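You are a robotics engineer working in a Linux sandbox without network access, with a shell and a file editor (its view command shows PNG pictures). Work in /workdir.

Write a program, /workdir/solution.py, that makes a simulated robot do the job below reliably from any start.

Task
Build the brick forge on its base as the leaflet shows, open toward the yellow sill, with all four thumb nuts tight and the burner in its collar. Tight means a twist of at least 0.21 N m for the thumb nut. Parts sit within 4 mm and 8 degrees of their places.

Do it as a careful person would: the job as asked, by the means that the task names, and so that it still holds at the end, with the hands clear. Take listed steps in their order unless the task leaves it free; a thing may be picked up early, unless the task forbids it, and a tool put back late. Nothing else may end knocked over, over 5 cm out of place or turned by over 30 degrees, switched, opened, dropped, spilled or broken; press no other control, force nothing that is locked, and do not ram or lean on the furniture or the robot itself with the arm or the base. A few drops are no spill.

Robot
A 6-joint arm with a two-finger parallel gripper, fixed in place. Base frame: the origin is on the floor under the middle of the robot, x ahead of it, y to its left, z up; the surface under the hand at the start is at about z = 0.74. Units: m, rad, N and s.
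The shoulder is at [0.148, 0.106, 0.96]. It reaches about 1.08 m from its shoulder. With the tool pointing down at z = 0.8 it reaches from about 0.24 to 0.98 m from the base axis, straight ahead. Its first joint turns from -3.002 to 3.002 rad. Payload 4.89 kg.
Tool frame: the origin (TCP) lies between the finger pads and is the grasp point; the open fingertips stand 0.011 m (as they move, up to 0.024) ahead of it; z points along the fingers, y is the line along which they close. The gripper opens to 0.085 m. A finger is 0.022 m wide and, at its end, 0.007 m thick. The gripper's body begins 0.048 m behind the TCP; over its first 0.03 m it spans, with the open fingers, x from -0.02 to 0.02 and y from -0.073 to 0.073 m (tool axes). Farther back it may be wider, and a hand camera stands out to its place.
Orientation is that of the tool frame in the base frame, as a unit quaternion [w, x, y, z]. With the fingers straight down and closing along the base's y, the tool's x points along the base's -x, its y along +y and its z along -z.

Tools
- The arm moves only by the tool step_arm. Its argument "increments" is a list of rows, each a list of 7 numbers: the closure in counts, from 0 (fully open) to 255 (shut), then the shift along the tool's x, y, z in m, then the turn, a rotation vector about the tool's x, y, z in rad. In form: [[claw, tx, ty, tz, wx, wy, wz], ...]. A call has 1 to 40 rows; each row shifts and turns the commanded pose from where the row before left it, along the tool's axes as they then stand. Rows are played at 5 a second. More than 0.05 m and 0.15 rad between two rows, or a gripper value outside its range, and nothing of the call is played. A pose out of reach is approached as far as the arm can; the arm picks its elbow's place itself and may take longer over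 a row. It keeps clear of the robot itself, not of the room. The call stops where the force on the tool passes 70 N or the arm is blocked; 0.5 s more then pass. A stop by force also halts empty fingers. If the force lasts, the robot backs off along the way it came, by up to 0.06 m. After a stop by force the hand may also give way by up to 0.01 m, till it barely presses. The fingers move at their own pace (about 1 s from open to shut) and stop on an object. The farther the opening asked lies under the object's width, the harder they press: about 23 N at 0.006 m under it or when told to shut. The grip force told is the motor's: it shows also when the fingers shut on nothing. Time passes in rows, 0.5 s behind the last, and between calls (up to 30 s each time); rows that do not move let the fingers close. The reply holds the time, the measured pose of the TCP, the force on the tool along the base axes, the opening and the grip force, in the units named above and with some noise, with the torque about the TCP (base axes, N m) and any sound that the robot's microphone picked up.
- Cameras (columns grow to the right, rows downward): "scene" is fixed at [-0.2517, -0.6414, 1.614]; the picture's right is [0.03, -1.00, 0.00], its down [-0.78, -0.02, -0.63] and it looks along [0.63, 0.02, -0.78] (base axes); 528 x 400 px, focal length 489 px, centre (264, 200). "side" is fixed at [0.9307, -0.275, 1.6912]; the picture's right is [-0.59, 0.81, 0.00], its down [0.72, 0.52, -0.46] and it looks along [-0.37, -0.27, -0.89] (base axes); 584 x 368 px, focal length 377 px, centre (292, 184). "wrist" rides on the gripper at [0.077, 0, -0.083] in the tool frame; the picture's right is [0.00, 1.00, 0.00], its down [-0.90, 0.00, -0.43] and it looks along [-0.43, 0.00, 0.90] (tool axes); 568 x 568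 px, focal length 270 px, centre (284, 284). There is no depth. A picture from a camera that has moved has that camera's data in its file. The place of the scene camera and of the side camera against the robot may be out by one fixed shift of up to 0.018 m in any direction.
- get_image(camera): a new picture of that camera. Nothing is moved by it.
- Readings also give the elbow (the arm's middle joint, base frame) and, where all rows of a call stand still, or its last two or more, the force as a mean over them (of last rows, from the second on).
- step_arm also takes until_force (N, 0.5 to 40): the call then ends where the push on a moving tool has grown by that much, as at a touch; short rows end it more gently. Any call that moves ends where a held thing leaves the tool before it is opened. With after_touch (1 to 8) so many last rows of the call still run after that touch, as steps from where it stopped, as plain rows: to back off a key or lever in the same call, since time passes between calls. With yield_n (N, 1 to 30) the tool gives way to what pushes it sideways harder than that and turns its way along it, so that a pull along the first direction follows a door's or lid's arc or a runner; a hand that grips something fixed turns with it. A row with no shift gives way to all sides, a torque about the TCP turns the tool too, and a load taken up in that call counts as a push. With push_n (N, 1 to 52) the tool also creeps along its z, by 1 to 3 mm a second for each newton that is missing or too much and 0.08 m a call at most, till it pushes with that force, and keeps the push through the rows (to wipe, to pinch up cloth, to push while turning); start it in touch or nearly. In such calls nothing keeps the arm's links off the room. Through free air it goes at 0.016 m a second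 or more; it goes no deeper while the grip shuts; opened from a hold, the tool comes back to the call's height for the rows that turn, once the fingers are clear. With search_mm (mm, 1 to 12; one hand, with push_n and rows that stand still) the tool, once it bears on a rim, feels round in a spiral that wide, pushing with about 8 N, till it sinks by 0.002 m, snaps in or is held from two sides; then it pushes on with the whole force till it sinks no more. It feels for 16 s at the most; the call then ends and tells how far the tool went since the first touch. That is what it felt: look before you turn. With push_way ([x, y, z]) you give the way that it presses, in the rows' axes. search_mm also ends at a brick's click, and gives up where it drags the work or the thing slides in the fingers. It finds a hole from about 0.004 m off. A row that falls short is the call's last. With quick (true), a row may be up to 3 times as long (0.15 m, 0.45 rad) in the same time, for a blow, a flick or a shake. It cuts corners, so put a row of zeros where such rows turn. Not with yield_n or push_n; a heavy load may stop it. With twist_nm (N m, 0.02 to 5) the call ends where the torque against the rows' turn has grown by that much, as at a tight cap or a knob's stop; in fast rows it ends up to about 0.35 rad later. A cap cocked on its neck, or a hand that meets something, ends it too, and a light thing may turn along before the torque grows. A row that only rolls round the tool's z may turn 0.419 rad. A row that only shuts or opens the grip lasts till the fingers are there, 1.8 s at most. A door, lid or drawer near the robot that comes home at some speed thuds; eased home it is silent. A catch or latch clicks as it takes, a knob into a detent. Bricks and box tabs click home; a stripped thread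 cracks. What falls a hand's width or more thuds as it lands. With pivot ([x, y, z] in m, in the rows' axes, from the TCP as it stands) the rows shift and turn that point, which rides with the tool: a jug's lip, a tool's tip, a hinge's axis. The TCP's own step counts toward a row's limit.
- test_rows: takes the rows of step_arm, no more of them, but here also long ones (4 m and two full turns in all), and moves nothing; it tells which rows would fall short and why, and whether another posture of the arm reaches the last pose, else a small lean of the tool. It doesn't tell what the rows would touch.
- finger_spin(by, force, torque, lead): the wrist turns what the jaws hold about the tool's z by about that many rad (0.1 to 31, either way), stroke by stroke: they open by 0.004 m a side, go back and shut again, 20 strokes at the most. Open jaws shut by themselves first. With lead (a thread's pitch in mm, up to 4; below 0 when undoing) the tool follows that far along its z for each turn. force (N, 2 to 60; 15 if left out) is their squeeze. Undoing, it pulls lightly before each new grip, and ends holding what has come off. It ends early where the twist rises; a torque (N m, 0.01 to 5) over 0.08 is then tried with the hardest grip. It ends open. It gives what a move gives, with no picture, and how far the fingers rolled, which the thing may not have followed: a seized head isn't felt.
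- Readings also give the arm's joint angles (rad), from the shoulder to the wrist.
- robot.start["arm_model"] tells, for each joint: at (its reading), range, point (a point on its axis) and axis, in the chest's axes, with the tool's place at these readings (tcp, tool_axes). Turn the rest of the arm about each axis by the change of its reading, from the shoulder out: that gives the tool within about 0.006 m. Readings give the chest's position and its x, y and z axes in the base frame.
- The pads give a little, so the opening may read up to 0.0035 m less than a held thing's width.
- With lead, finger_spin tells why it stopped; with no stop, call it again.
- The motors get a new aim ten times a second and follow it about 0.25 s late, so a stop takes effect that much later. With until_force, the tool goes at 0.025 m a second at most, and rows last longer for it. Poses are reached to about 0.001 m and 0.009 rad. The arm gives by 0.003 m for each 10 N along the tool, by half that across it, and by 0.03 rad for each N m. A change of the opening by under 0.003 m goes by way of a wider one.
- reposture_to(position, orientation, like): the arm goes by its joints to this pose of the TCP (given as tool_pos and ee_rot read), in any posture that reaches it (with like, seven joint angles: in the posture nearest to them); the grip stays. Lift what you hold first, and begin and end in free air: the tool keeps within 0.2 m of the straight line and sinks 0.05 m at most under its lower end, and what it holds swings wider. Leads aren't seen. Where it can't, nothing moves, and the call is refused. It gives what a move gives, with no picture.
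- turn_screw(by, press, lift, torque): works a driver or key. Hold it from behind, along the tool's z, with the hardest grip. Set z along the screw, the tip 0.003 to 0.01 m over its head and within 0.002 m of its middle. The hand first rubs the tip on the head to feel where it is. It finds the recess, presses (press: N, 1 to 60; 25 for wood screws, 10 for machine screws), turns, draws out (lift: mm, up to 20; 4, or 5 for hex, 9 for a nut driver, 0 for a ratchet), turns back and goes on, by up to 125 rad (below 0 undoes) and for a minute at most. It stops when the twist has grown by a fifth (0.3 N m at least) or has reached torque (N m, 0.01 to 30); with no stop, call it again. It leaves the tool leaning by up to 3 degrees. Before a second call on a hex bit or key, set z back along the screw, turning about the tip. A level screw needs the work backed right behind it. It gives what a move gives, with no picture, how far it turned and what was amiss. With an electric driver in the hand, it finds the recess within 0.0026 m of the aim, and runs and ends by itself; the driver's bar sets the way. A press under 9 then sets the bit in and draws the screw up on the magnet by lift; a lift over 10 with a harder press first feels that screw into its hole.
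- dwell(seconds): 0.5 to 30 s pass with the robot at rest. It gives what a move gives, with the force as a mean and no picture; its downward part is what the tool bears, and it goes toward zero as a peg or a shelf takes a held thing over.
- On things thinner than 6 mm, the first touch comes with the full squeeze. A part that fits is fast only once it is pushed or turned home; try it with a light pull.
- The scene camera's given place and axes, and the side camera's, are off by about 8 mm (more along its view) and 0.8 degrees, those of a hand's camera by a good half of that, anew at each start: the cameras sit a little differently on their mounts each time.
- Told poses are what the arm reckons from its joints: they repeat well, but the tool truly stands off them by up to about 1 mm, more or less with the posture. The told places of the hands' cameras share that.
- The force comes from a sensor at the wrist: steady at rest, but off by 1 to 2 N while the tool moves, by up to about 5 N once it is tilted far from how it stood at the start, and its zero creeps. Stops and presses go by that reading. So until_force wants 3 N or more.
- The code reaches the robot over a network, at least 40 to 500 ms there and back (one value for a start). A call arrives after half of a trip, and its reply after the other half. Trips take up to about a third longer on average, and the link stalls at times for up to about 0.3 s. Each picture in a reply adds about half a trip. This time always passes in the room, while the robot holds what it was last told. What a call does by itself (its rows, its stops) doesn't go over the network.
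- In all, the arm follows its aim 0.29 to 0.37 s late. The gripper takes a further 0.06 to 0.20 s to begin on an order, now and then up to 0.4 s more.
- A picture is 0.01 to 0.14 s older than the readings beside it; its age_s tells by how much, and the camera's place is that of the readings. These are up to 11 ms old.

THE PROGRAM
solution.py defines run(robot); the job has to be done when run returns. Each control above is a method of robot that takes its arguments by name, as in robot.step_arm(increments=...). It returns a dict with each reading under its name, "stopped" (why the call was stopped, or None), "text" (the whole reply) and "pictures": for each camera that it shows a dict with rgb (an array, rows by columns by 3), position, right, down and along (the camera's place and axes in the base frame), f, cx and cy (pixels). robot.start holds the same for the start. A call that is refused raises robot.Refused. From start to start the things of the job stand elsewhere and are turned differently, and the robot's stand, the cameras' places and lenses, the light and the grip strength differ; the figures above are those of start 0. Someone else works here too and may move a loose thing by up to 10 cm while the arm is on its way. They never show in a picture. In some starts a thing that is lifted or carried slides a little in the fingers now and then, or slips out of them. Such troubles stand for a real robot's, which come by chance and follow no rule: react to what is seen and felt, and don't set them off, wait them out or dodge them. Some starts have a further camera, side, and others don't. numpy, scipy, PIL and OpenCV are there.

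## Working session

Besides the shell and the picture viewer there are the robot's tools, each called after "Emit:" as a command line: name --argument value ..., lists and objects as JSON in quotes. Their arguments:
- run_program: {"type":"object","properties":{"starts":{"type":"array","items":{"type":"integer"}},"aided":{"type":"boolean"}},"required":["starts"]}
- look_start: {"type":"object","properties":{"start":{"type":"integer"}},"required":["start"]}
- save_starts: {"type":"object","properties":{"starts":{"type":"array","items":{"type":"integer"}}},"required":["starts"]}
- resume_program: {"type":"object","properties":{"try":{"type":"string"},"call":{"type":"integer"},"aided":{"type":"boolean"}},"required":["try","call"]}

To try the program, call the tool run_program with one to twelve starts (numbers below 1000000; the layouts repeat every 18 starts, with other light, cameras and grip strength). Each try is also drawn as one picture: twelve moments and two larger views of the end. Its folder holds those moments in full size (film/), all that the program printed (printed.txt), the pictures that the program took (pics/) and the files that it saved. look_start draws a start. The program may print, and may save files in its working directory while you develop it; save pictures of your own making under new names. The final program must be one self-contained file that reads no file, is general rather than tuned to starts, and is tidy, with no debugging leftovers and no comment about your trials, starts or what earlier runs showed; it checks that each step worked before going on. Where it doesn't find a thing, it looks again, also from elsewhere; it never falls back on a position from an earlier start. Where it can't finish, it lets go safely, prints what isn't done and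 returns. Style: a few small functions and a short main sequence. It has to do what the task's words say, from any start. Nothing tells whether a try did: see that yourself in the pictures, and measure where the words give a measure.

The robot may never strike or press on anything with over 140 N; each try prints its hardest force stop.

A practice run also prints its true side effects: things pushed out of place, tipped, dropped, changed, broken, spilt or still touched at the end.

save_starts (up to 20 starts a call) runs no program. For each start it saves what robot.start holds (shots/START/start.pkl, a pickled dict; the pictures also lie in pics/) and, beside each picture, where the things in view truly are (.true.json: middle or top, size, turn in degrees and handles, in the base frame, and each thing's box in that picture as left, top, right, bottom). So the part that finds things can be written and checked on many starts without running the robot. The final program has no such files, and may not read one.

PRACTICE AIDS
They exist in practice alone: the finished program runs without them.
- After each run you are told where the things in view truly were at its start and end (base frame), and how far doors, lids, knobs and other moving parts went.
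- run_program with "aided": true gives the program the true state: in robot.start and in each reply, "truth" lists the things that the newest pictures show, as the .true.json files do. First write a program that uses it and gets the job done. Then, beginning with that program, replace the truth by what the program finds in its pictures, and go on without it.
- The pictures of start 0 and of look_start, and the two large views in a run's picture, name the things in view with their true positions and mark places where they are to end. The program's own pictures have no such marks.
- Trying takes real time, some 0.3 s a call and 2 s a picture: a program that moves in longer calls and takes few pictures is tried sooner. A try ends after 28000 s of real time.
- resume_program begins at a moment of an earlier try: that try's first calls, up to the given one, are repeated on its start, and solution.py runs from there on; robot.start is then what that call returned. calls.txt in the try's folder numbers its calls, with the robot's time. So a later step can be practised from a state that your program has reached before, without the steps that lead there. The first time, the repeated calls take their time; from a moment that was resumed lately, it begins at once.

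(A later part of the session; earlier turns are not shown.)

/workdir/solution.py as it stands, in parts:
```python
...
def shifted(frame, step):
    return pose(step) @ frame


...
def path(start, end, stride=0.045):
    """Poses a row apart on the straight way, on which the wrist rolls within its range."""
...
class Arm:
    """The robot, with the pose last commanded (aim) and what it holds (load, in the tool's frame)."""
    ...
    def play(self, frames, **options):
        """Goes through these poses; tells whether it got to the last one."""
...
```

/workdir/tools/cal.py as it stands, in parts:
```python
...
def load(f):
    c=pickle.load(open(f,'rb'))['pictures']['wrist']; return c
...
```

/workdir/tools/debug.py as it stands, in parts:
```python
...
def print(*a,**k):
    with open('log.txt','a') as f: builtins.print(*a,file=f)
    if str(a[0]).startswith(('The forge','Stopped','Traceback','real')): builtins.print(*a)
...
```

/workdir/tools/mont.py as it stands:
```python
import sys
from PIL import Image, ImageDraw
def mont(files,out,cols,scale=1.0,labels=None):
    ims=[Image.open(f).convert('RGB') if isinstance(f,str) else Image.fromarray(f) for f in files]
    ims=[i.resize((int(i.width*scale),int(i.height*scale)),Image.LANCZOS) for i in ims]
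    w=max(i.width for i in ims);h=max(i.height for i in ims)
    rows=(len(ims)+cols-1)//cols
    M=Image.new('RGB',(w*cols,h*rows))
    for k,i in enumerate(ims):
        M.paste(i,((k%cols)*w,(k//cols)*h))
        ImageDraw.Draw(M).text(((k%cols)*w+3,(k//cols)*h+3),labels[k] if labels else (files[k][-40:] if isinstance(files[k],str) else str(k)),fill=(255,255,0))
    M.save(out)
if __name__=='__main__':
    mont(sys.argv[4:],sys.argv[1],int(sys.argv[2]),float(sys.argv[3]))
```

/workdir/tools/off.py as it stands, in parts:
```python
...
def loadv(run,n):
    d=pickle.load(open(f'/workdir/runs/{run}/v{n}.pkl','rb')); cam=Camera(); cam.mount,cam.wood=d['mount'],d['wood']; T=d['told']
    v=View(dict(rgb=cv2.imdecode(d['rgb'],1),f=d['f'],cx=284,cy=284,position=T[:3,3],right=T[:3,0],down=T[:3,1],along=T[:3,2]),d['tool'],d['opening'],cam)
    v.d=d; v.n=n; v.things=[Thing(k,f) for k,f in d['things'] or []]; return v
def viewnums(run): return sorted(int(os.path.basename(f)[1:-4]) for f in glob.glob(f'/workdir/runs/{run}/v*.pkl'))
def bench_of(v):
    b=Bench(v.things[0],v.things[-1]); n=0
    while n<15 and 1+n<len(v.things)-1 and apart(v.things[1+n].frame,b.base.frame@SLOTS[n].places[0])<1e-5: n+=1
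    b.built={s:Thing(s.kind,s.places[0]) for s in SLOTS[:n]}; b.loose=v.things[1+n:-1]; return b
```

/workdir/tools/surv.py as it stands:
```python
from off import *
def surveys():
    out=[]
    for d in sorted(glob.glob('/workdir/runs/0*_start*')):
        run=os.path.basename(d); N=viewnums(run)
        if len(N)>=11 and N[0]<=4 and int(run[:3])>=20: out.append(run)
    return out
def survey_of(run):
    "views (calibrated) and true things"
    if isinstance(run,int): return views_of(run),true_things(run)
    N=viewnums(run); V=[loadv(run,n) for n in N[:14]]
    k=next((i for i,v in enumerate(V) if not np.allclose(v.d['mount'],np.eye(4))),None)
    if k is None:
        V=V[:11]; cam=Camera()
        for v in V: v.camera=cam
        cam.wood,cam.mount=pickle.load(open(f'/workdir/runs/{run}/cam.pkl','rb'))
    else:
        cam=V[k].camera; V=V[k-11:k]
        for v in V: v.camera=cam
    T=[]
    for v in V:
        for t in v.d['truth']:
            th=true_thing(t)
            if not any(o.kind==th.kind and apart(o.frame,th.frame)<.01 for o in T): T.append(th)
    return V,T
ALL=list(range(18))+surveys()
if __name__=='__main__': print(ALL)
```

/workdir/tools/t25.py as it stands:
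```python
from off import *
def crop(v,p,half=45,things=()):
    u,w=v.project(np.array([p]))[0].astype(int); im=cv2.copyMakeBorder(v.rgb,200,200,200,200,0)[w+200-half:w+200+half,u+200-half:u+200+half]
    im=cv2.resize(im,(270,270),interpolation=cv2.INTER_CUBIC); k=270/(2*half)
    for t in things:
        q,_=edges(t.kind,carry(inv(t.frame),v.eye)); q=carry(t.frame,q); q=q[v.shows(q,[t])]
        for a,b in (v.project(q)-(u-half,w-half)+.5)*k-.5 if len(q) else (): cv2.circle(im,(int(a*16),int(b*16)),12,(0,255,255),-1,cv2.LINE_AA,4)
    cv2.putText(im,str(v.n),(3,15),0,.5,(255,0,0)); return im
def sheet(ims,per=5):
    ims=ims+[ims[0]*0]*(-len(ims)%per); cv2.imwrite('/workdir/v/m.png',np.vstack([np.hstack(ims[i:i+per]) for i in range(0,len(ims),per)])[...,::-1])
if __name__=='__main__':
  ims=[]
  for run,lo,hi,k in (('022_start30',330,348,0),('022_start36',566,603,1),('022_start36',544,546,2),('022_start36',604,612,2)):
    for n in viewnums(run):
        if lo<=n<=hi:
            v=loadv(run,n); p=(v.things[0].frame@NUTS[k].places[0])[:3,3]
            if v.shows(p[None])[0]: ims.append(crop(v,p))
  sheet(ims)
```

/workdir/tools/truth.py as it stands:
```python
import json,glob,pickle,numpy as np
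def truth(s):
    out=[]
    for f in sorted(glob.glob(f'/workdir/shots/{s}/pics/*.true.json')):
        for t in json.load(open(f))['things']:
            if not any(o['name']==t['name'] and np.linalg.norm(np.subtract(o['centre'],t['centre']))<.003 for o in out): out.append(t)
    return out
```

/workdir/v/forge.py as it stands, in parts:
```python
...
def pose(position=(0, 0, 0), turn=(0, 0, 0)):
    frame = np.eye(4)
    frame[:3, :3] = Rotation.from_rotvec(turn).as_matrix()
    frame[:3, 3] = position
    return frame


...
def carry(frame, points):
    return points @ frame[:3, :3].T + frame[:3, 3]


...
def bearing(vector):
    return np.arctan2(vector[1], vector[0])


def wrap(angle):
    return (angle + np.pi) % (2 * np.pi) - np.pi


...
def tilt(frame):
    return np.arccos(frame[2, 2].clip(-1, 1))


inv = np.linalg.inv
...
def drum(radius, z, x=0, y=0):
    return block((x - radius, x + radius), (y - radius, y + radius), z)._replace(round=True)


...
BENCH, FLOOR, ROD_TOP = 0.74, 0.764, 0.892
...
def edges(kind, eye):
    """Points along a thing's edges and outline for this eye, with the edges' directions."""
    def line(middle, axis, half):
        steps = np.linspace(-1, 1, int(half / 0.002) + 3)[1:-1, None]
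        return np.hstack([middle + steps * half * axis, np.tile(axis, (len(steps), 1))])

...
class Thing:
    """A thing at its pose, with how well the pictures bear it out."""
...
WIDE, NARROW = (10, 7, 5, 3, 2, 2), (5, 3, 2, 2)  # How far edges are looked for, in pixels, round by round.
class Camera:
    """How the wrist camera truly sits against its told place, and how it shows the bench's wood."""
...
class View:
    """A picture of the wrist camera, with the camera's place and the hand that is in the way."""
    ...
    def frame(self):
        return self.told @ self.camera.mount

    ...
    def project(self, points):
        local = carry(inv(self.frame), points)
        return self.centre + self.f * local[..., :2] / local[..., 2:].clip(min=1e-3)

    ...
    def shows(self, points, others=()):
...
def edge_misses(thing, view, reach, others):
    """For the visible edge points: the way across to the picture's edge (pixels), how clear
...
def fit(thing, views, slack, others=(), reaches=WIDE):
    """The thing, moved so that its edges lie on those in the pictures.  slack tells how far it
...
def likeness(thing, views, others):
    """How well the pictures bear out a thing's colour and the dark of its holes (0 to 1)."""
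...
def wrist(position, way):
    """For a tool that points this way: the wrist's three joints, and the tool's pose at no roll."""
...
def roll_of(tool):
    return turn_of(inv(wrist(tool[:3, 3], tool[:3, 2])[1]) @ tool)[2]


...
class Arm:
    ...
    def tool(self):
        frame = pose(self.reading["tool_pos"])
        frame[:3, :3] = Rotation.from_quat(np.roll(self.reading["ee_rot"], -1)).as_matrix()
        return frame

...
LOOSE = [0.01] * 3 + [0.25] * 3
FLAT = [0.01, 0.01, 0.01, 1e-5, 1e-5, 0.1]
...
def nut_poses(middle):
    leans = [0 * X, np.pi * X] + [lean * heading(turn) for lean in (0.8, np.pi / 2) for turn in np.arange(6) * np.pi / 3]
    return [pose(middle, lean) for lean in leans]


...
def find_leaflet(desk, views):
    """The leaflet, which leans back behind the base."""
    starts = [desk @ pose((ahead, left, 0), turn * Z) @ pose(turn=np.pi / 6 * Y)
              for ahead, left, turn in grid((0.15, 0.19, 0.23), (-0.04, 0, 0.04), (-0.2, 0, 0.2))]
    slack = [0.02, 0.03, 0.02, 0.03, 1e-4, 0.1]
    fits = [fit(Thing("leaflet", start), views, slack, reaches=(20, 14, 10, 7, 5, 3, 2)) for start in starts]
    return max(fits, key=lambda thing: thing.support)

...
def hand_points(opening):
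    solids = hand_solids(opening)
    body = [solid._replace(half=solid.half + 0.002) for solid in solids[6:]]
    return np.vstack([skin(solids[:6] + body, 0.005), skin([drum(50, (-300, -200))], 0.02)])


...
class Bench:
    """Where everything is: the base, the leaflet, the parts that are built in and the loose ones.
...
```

```bash
cd /workdir && ls runs/026_start57 | grep -v '^v' | head -30; ls runs/026_start57/film; cat > tools/t50.py <<'E'
from off import *
for n in (161,164,167):
    v=loadv('026_start57',n); b=bench_of(v) if 0 else Bench(v.things[0],v.things[-1])
    print(n,v.tool[:3,3],v.tool[:3,2],roll_of(v.tool),carry(inv(b.desk),v.tool[:3,3]))
print(b.desk)
for t in v.things: print(t.kind,t.frame[:3,3])
mont
E
cd tools && python3 t50.py
```

```text
calls.txt
film
film.png
log.txt
pics
printed.txt
solution.py
t165.jpg
t206.jpg
t55.jpg
t77.jpg
00_0s.png
01_21s.png
02_73s.png
03_101s.png
04_123s.png
05_150s.png
06_179s.png
07_219s.png
08_274s.png
09_390s.png
10_463s.png
11_531s.png
161 [ 0.3731 -0.4071  1.0502] [ 0.0014 -0.0015 -1.    ] 0.4450283697388396 [-0.297  -0.3428  0.3102]
164 [ 0.3733 -0.4072  1.0503] [ 0.0041  0.0039 -1.    ] -1.1514281618113067 [-0.2968 -0.3429  0.3103]
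167 [ 0.3668 -0.4141  0.9876] [-0.0036  0.7002 -0.7139] 0.03294353873263351 [-0.3033 -0.3498  0.2476]
[[ 1.     -0.0028  0.      0.6691]
 [ 0.0028  1.      0.     -0.0635]
 [ 0.      0.      1.      0.74  ]
 [ 0.      0.      0.      1.    ]]
base [ 0.6307 -0.0667  0.7643]
nut [0.4759 0.2034 0.7487]
nut [0.6428 0.1952 0.7576]
nut [0.6417 0.1072 0.7578]
long [0.7236 0.2637 0.7653]
long [0.7635 0.3565 0.7654]
medium [0.7537 0.1957 0.7652]
short [ 0.5842 -0.3186  0.7654]
short [ 0.5942 -0.3927  0.7655]
short [0.5676 0.1865 0.7653]
plain [ 0.5702 -0.543   0.7613]
short [0.5067 0.4068 0.7563]
medium [0.7875 0.0669 0.7631]
roof [ 0.7517 -0.3605  0.7703]
burner [ 0.4137 -0.2413  0.7548]
nut [ 0.3709 -0.4027  0.7477]
leaflet [ 0.8491 -0.063   0.7449]
```

View /workdir/runs/026_start57/film/09_390s.png

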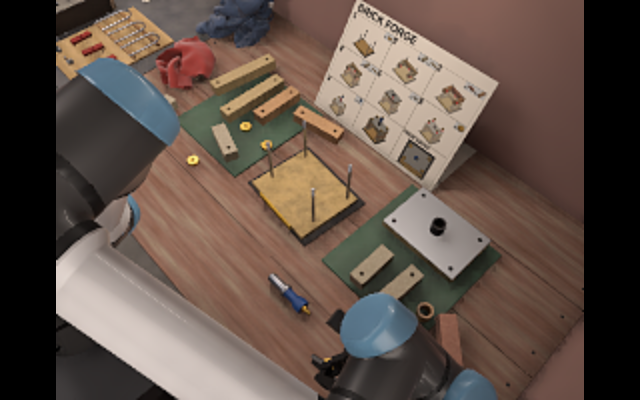

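```bash
cd /workdir && cat > tools/t50.py <<'E'
from off import *
v=loadv('026_start57',167); b=Bench(v.things[0],v.things[-1])
T=v.tool.copy(); T[:3,3]=(0.3715,-0.4133,0.9478)
print(carry(inv(b.desk),wrist(T[:3,3],T[:3,2])[0]))
print(carry(inv(b.desk),carry(T,hand_points(.085))).min(0))
E
cd tools && python3 t50.py; ls ../shots | head -30; ls ../shots/3 ../shots/3/pics
```

```text
[[-0.2982 -0.5184  0.3806]
 [-0.3186 -0.4486  0.4491]
 [-0.4472 -0.4863  0.4491]]
[-0.3771 -0.5943  0.1865]
0
1
10
11
12
13
14
15
16
17
2
3
4
5
6
7
8
9
../shots/3:
pics
start.pkl

../shots/3/pics:
000_scene.json
000_scene.png
000_scene.true.json
000_side.json
000_side.png
000_side.true.json
000_wrist.json
000_wrist.png
000_wrist.true.json
```

View /workdir/shots/3/pics/000_scene.png

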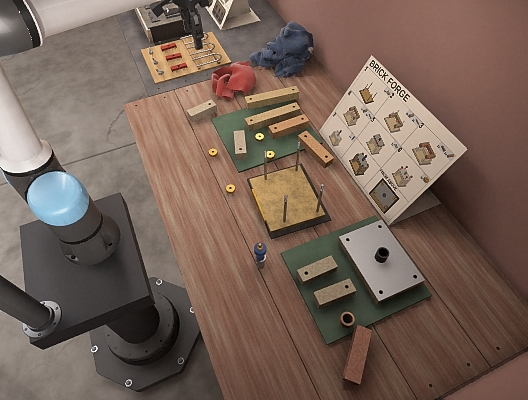

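```bash
cd /workdir; cat > tools/t50.py <<'E'
from off import *
v=loadv('026_start57',167); b=Bench(v.things[0],v.things[-1])
T=v.tool.copy(); T[:3,3]=(0.3715,-0.4133,0.9478)
print(T)
print(carry(inv(b.desk),carry(T,np.array([[0,0,-.1],[0,0,-.2],[0,0,-.3]]))))
cv2.imwrite('/workdir/v/m.png',np.hstack([loadv('026_start57',n).rgb for n in (164,167)])[...,::-1])
E
cd tools && python3 t50.py
```

```text
[[-0.1691  0.9856 -0.0036  0.3715]
 [ 0.7032  0.1232  0.7002 -0.4133]
 [ 0.6906  0.1158 -0.7139  0.9478]
 [ 0.      0.      0.      1.    ]]
[[-0.2984 -0.419   0.2792]
 [-0.2982 -0.489   0.3506]
 [-0.2981 -0.5591  0.422 ]]
```

```bash
cd /workdir && cat > tools/t50.py <<'E'
from surv import *
import json
ims=[]
for s in (3,0,7,9,12,15):
    V,T=survey_of(s); base=next(t for t in T if t.kind=='base')
    outward,yaw=bearing(base.frame[:3,3]),bearing(base.frame[:3,0]); desk=pose((*base.frame[:2,3],BENCH),(outward+wrap(4*(yaw-outward))/4)*Z)
    b=Bench(base,find_leaflet(desk,V[:7]))
    pic=pickle.load(open(f'/workdir/shots/{s}/start.pkl','rb'))['pictures']
    v=View(pic['scene'],pose(),.08,Camera()); im=v.rgb.copy()
    for left,c in ((-.63,(0,255,255)),(-.55,(255,255,0))):
        p=v.project(carry(b.desk,np.array([[-.4,left,0],[.4,left,0]]))).astype(int); cv2.line(im,tuple(p[0]),tuple(p[1]),c,1)
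    ims.append(cv2.resize(im,(528,400)))
cv2.imwrite('/workdir/v/m.png',np.vstack([np.hstack(ims[:3]),np.hstack(ims[3:])])[...,::-1])
E
cd tools && python3 t50.py
```

```text
(no output)
```

View /workdir/v/m.png

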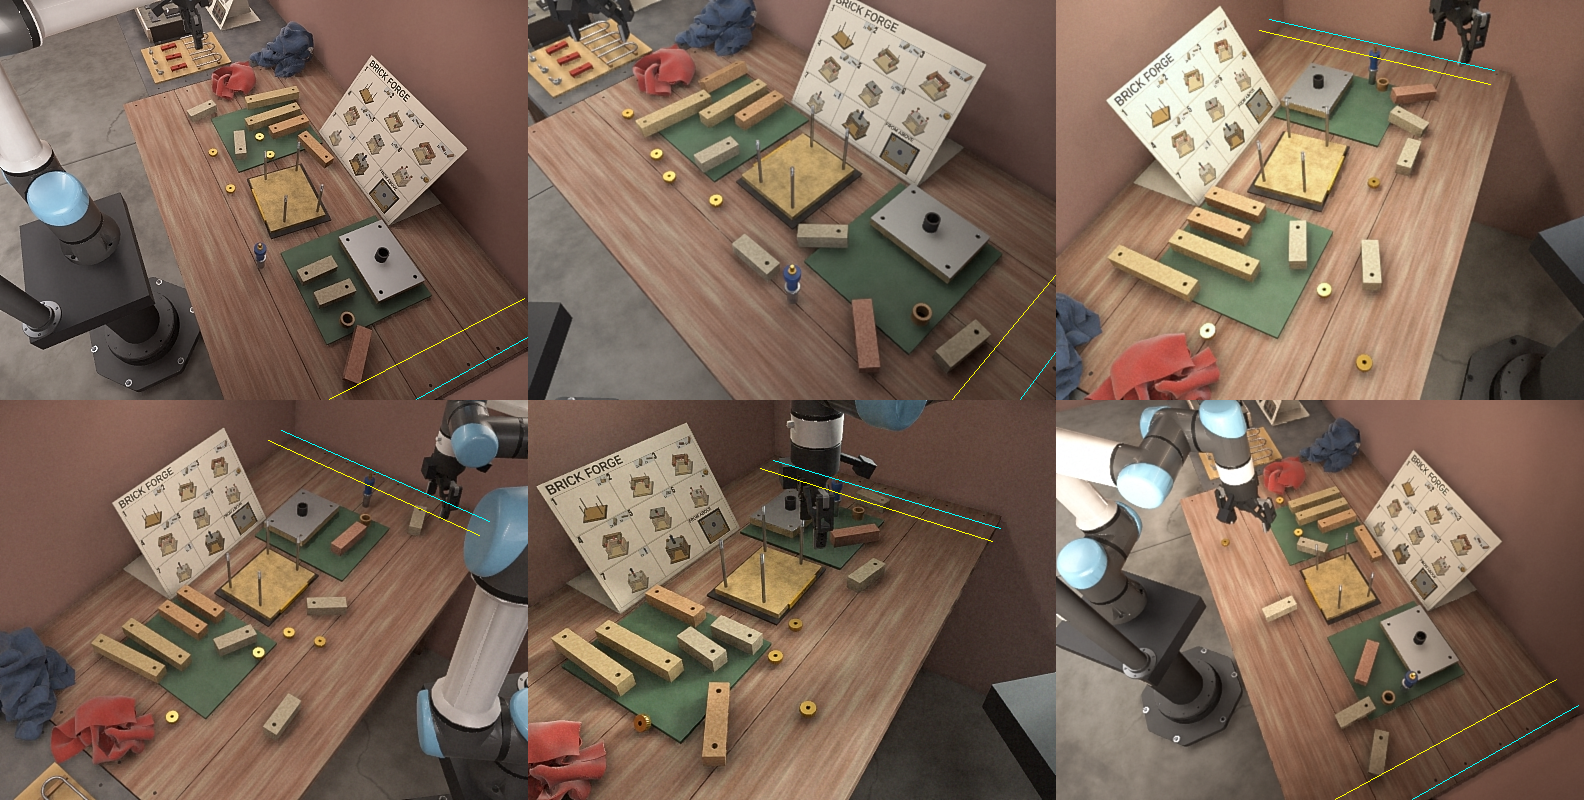

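```bash
cd /workdir && cat src/[a-z]_*.py > solution.py && cat >> solution.py <<'E'
def run(robot):
    np.set_printoptions(precision=3,suppress=True)
    r=robot.start; print(r['text'][:900])
    m=r.get('arm_model'); print(m)
    arm=Arm(robot); T=arm.tool
    print(wrist(T[:3,3],T[:3,2])[0])
    for c in ('scene','side'):
        try: robot.get_image(camera=c)
        except robot.Refused as e: print(e)
    for k in range(3):
        ok=arm.play(path(arm.aim,shifted(arm.aim,-.01*Y),.003),until_force=4); print(ok,arm.reading['stopped'],arm.reading['tool_pos'],arm.reading['time'])
        if not ok: break
E
```

```text
(no output)
```

Emit:
resume_program --try "026_start57" --call 165

```text
start 57: the program ran to its end; ended at 392 s after 3 calls; force stops 0; side effects: none; picture: runs/027_start57/film.png
truly, at the start (base frame, m): forge base middle [0.62, -0.065, 0.816], turned -95.0 degrees; long brick middle [0.723, 0.264, 0.765], turned 0.0 degrees; short brick middle [0.584, -0.318, 0.765], turned 0.0 degrees; short brick middle [0.594, -0.392, 0.765], turned 177.0 degrees; medium brick middle [0.787, 0.068, 0.763], turned 103.0 degrees; medium brick middle [0.753, 0.196, 0.765], turned 1.0 degrees; plain brick middle [0.569, -0.542, 0.761], turned -135.0 degrees; long brick middle [0.763, 0.357, 0.765], turned 173.0 degrees; short brick middle [0.567, 0.187, 0.765], turned 72.0 degrees; short brick middle [0.506, 0.407, 0.756], turned -170.0 degrees; forge roof middle [0.751, -0.36, 0.785], turned -91.0 degrees; gas burner middle [0.458, -0.232, 0.801], turned 76.0 degrees; thumb nut middle [0.642, 0.196, 0.757], turned 135.0 degrees; thumb nut middle [0.474, 0.039, 0.748], turned 164.0 degrees; thumb nut middle [0.641, 0.108,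 0.757], turned 142.0 degrees; thumb nut middle [0.475, 0.204, 0.748], turned -130.0 degrees
truly, at the end (base frame, m): 
time: 390.0
tool_pos: [0.3717, -0.4131, 0.948]
ee_rot: [-0.245, 0.596, 0.708, 0.288]
wrist_force: [-2.3, -1.2, 0.3]
torque: [0.09, -0.26, -0.29]
width: 0.085
gripper_force: 0.0
joint angles: [-1.283, 0.517, 0.0, 1.422, 1.182, 1.374, 0.038]
elbow: [0.1261, -0.1991, 1.3301]
joints allow a turn about the tool's z of: [2.967, -2.967]
the wrist leant on something, up to 51 N
chest position: [-0.0002, 0.0005, 0.9601]
chest axes: [[1.0, -0.0001, 0.0003], [0.0001, 1.0, -0.0006], [-0.0003, 0.0006, 1.0]]
stops so far: 1
stopped in row 15: the arm was blocked (hand on something outside); the commanded pose is now the measured one
{'at': [0.11641, 0.05917, 0.0, 1.90991, 1.96891, 1.5708, 0.11641], 'range': [[-2.96706, 2.96706], [-1.65806, 1.95477], [0.0, 0.0], [0.03491, 2.86234], [-1.15192, 4.76475], [-2.96706, 2.96706], [-3.05433, 3.05433]], 'point': [[0.06, 0.0, 0.0], [0.044, 0.1371, 0.0], [0.044, 0.1371, 0.0], [0.0841, 0.0099, 0.4243], [0.443, 0.0518, 0.2722], [0.4283, 0.178, 0.2722], [0.5276, 0.1896, 0.1722]], 'axis': [[0.0, 0.0, 1.0], [-0.1161, 0.9932, 0.0], [0.0, 0.0, 0.0], [-0.1161, 0.9932, 0.0], [0.1161, -0.9932, 0.0], [-0.9932, -0.1161, 0.0001], [-0.0001, -0.0001, -1.0]], 'slides': [False, False, False, False, False, False, False], 'tcp': [0.5276, 0.1896, 0.0302], 'tool_axes': [[-1.0, 0.0, 0.0001], [0.0, 1.0, -0.0001], [-0.0001, -0.0001, -1.0]]}
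[[ 0.373 -0.583  1.121]
 [ 0.352 -0.513  1.189]
 [ 0.223 -0.551  1.189]]
False stopped in row 4: the arm was blocked; the commanded pose is now the measured one [0.3727, -0.4072, 0.9578] 392.3
```

```bash
cd /workdir
cat > tools/t51.py <<'E'
# close views of loose nuts with truth: all fits, for rule testing
from surv import *
import off
part,parts=map(int,sys.argv[1:3])
C=[]
runs=[os.path.basename(d) for d in sorted(glob.glob('/workdir/runs/02[2-6]_start*'))]
for run in runs[part::parts]:
    cnt=0
    for n in viewnums(run)[11:]:
        d=pickle.load(open(f'/workdir/runs/{run}/v{n}.pkl','rb'))
        if d['load']: continue
        xs=[x for x in d['truth'] if 'nut' in x['name'] and x['centre'][2]<.8 and np.linalg.norm(np.array(x['centre'])-d['tool'][:3,3])<.15]
        xs=[x for x in xs if x['tilt']>10 or cnt<4 and np.linalg.norm((np.array(x['centre'])-d['tool'][:3,3])[:2])<.02]
        if not xs or run=='024_start43': continue
        v=loadv(run,n)
        for x in xs:
            p=np.array(x['centre'])
            if not v.shows(p[None])[0]: continue
            cnt+=x['tilt']<=10
            C.append((run,n,p,x['tilt'],np.linalg.norm(p-v.eye)))
pickle.dump(C,open(f'/workdir/v/closenuts{part}.pkl','wb')); print(len(C),Counter(int(round(c[3],-1)) for c in C))
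E
cd tools && (python3 t51.py 0 2 & python3 t51.py 1 2; wait)
```

```text
91 Counter({0: 50, 90: 18, 180: 15, 40: 5, 50: 3})
120 Counter({0: 64, 90: 30, 180: 16, 50: 10})
```

```bash
cd /workdir && cat > tools/t52.py <<'E'
from surv import *
part=int(sys.argv[1]); C=pickle.load(open(f'/workdir/v/closenuts{part}.pkl','rb')); rng=np.random.default_rng(part); R=[]
for run,n,p,tl,dist in C:
    v=loadv(run,n); q=p+rng.normal(0,.0015,3); out={}
    for name,reach in (('W',WIDE),('N',NARROW)):
        L=[]
        for f in nut_poses(q):
            flat=abs(f[2,2])>.999
            t=fit(Thing('nut',f),[v],FLAT if flat else LOOSE,(),reach)
            m=edge_misses(t,v,2,()); pts,_=edges('nut',carry(inv(t.frame),v.eye))
            L.append(dict(frame=t.frame,s=t.support,N=len(m),like=likeness(t,[v],()),flat=flat))
        out[name]=L
    R.append((run,n,p,tl,dist,out))
pickle.dump(R,open(f'/workdir/v/closefits{part}.pkl','wb'))
E
cat > tools/t53.py <<'E'
from surv import *
R=sum((pickle.load(open(f'/workdir/v/closefits{p}.pkl','rb')) for p in (0,1)),[])
def ok(f,p,tl): return np.linalg.norm(f['frame'][:3,3]-p)<.0033 and abs(np.degrees(tilt(f['frame']))-tl)<12
w=lambda f:1 if not f['flat'] else 1.1 if f['frame'][2,2]>0 else 1.4
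rules={'now':lambda f:f['s']*f['like']*w(f),'plain':lambda f:f['s']*f['like'],'met':lambda f:f['s']*f['N']*f['like'],
 'l.3':lambda f:f['N']*(f['s']*f['like']-.3),'l.45':lambda f:f['N']*(f['s']*f['like']-.45),'sqrt':lambda f:f['s']*f['like']*f['N']**.5,'sqrtw':lambda f:f['s']*f['like']*f['N']**.5*(1.1 if f['flat'] else 1)}
if __name__=='__main__':
  for lo,hi in ((0,.17),(.17,.3)):
    print('dist',lo,hi)
    for key in 'W','N','WN':
        for name,rule in list(rules.items())+[('any',None)]:
            res={}
            for run,n,p,tl,dist,out in R:
                if not lo<dist<hi: continue
                L=sum((out[k] for k in key),[])
                good=ok(max(L,key=rule),p,tl) if rule else any(ok(f,p,tl) for f in L)
                r=res.setdefault(int(round(tl/45))*45,[0,0]); r[0]+=good; r[1]+=1
            print(' ',key,name,dict(sorted(res.items())))
E
cd tools && time (python3 t52.py 0 & python3 t52.py 1; wait) && python3 t53.py | sed 's/np.int64//g'
```

```text
dist 0 0.17
  W now {0: [(43), 46], 45: [(4), 4], 90: [(9), 17], 180: [(6), 8]}
  W plain {0: [(43), 46], 45: [(4), 4], 90: [(10), 17], 180: [(6), 8]}
  W met {0: [(43), 46], 45: [(4), 4], 90: [(12), 17], 180: [(6), 8]}
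  W l.3 {0: [(43), 46], 45: [(4), 4], 90: [(11), 17], 180: [(6), 8]}
  W l.45 {0: [(43), 46], 45: [(4), 4], 90: [(12), 17], 180: [(6), 8]}
  W sqrt {0: [(43), 46], 45: [(4), 4], 90: [(11), 17], 180: [(6), 8]}
  W sqrtw {0: [(43), 46], 45: [(4), 4], 90: [(11), 17], 180: [(6), 8]}
  W any {0: [43, 46], 45: [4, 4], 90: [15, 17], 180: [8, 8]}
  N now {0: [(41), 46], 45: [(4), 4], 90: [(10), 17], 180: [(6), 8]}
  N plain {0: [(40), 46], 45: [(4), 4], 90: [(10), 17], 180: [(6), 8]}
  N met {0: [(40), 46], 45: [(4), 4], 90: [(11), 17], 180: [(6), 8]}
  N l.3 {0: [(40), 46], 45: [(4), 4], 90: [(11), 17], 180: [(6), 8]}
  N l.45 {0: [(40), 46], 45: [(4), 4], 90: [(10), 17], 180: [(6), 8]}
  N sqrt {0: [(40), 46], 45: [(4), 4], 90: [(11), 17], 180: [(6), 8]}
  N sqrtw {0: [(41), 46], 45: [(4), 4], 90: [(11), 17], 180: [(6), 8]}
  N any {0: [41, 46], 45: [4, 4], 90: [17, 17], 180: [8, 8]}
  WN now {0: [(43), 46], 45: [(4), 4], 90: [(10), 17], 180: [(6), 8]}
  WN plain {0: [(43), 46], 45: [(4), 4], 90: [(10), 17], 180: [(6), 8]}
  WN met {0: [(43), 46], 45: [(4), 4], 90: [(11), 17], 180: [(6), 8]}
  WN l.3 {0: [(43), 46], 45: [(4), 4], 90: [(11), 17], 180: [(6), 8]}
  WN l.45 {0: [(43), 46], 45: [(4), 4], 90: [(11), 17], 180: [(6), 8]}
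  WN sqrt {0: [(43), 46], 45: [(4), 4], 90: [(11), 17], 180: [(6), 8]}
  WN sqrtw {0: [(43), 46], 45: [(4), 4], 90: [(11), 17], 180: [(6), 8]}
  WN any {0: [43, 46], 45: [4, 4], 90: [17, 17], 180: [8, 8]}
dist 0.17 0.3
  W now {0: [(48), 68], 45: [(8), 14], 90: [(6), 31], 180: [(19), 23]}
  W plain {0: [(33), 68], 45: [(8), 14], 90: [(6), 31], 180: [(12), 23]}
  W met {0: [(38), 68], 45: [(8), 14], 90: [(8), 31], 180: [(18), 23]}
  W l.3 {0: [(37), 68], 45: [(8), 14], 90: [(6), 31], 180: [(18), 23]}
  W l.45 {0: [(36), 68], 45: [(8), 14], 90: [(6), 31], 180: [(18), 23]}
  W sqrt {0: [(36), 68], 45: [(8), 14], 90: [(6), 31], 180: [(18), 23]}
  W sqrtw {0: [(50), 68], 45: [(8), 14], 90: [(6), 31], 180: [(19), 23]}
  W any {0: [65, 68], 45: [8, 14], 90: [18, 31], 180: [20, 23]}
  N now {0: [(59), 68], 45: [(9), 14], 90: [(7), 31], 180: [(18), 23]}
  N plain {0: [(55), 68], 45: [(9), 14], 90: [(7), 31], 180: [(11), 23]}
  N met {0: [(57), 68], 45: [(9), 14], 90: [(9), 31], 180: [(18), 23]}
  N l.3 {0: [(56), 68], 45: [(9), 14], 90: [(7), 31], 180: [(18), 23]}
  N l.45 {0: [(56), 68], 45: [(9), 14], 90: [(7), 31], 180: [(18), 23]}
  N sqrt {0: [(56), 68], 45: [(9), 14], 90: [(7), 31], 180: [(18), 23]}
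  N sqrtw {0: [(59), 68], 45: [(9), 14], 90: [(7), 31], 180: [(18), 23]}
  N any {0: [65, 68], 45: [12, 14], 90: [26, 31], 180: [19, 23]}
  WN now {0: [(48), 68], 45: [(9), 14], 90: [(5), 31], 180: [(19), 23]}
  WN plain {0: [(33), 68], 45: [(9), 14], 90: [(5), 31], 180: [(11), 23]}
  WN met {0: [(38), 68], 45: [(9), 14], 90: [(6), 31], 180: [(18), 23]}
  WN l.3 {0: [(37), 68], 45: [(9), 14], 90: [(5), 31], 180: [(19), 23]}
  WN l.45 {0: [(36), 68], 45: [(9), 14], 90: [(5), 31], 180: [(19), 23]}
  WN sqrt {0: [(36), 68], 45: [(9), 14], 90: [(5), 31], 180: [(19), 23]}
  WN sqrtw {0: [(50), 68], 45: [(9), 14], 90: [(5), 31], 180: [(19), 23]}
  WN any {0: [65, 68], 45: [12, 14], 90: [28, 31], 180: [20, 23]}
real	0m48.338s
user	1m23.972s
sys	0m0.467s
```

```bash
cd /workdir && cat > tools/t54.py <<'E'
from t53 import *
from t25 import crop,sheet
ims=[]
for run,n,p,tl,dist,out in R:
    if dist<.17:
        f=max(out['W']+out['N'],key=rules['met']); good=ok(f,p,tl)
        if not good or (tl>10 and len(ims)%4==3):
            im=crop(loadv(run,n),p,48,[Thing('nut',f['frame'])]); cv2.putText(im,f"{run[1:3]}/{run[9:]} {tl:.0f} {np.degrees(tilt(f['frame'])):.0f} {f['s']:.2f} {'ok' if good else 'BAD'}",(40,15),0,.5,(255,255,255)); ims.append(im)
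            print(run,n,tl,np.round((f['frame'][:3,3]-p)*1000,1))
sheet(ims,5)
E
cd tools && python3 t54.py
```

```text
024_start40 746 90 [-0.1  1.7 -2.7]
026_start57 129 180 [ 0.7 -5.6 -3.2]
026_start57 189 90 [-4.4 -4.4 -0.7]
026_start68 85 90 [ 1.  -0.1  0.2]
026_start68 107 0 [5.  4.2 2.1]
022_start26 458 180 [-2.5 13.6 -8.3]
022_start29 722 90 [ 1.9  4.3 -7.1]
022_start38 401 49 [-1.8  1.6  1.1]
025_start54 124 90 [-4.7  0.8 -9.4]
026_start54 93 0 [0.1 0.9 0.8]
026_start54 111 90 [ -0.1   2.9 -15.7]
026_start54 122 0 [ 6.1  0.7 -3.6]
026_start54 228 90 [-0.4 -1.8 -5.4]
```

View /workdir/v/m.png

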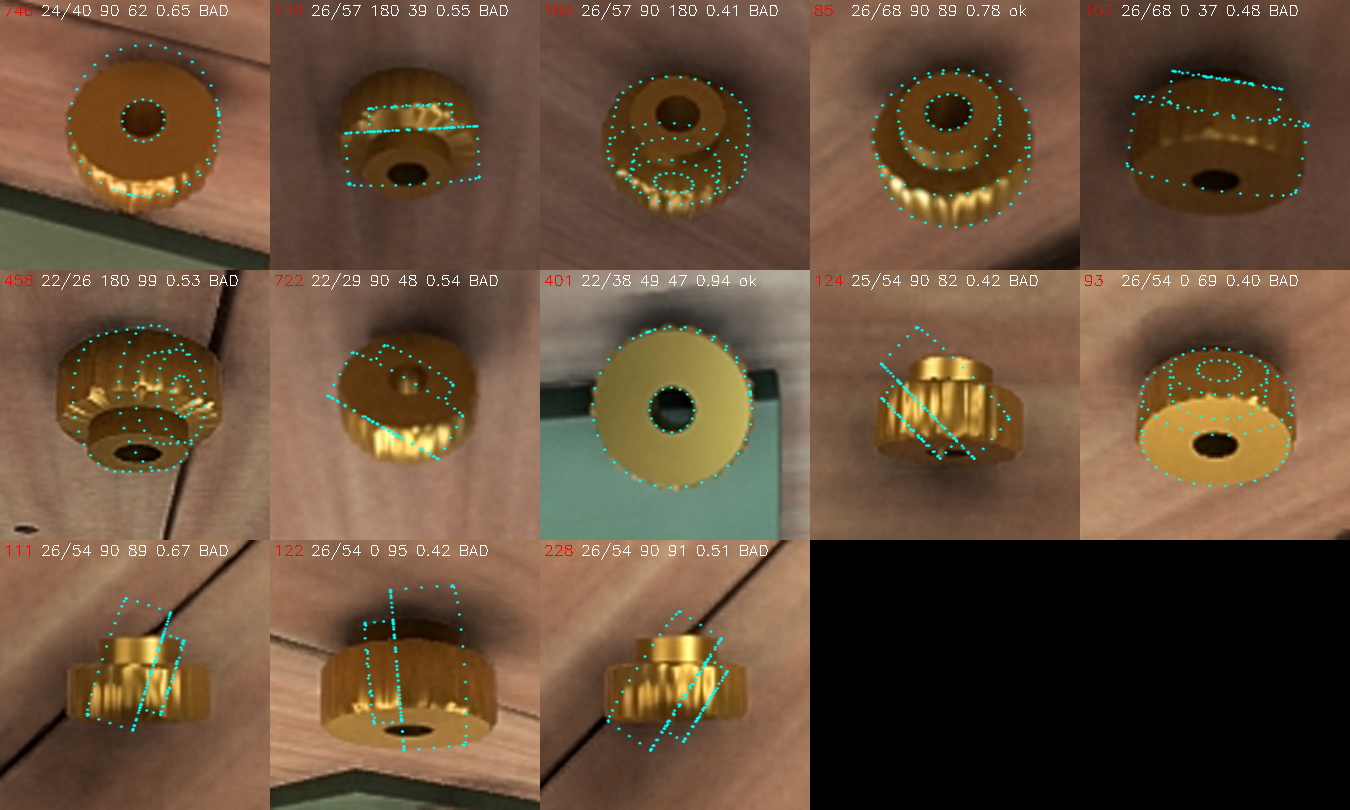

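```bash
cd /workdir && cat > tools/t55.py <<'E'
from t53 import *
from t25 import crop,sheet
ims=[]
sel=[r for r in R if r[3]>10][::5][:18]
for run,n,p,tl,dist,out in sel:
    v=loadv(run,n); h=int(6/dist); ims.append(cv2.resize(crop(v,p,h),(200,200)))
    t=v.logs-v.camera.wood; g=t[...,1]+.35*(t[...,2]-.3).clip(0,1)
    v.rgb=np.dstack([np.interp(g,(.1,.4),(0,255)).astype('u1')]*3); ims.append(cv2.resize(crop(v,p,h),(200,200)))
sheet(ims,6)
E
cd tools && python3 t55.py
```

```text
(no output)
```

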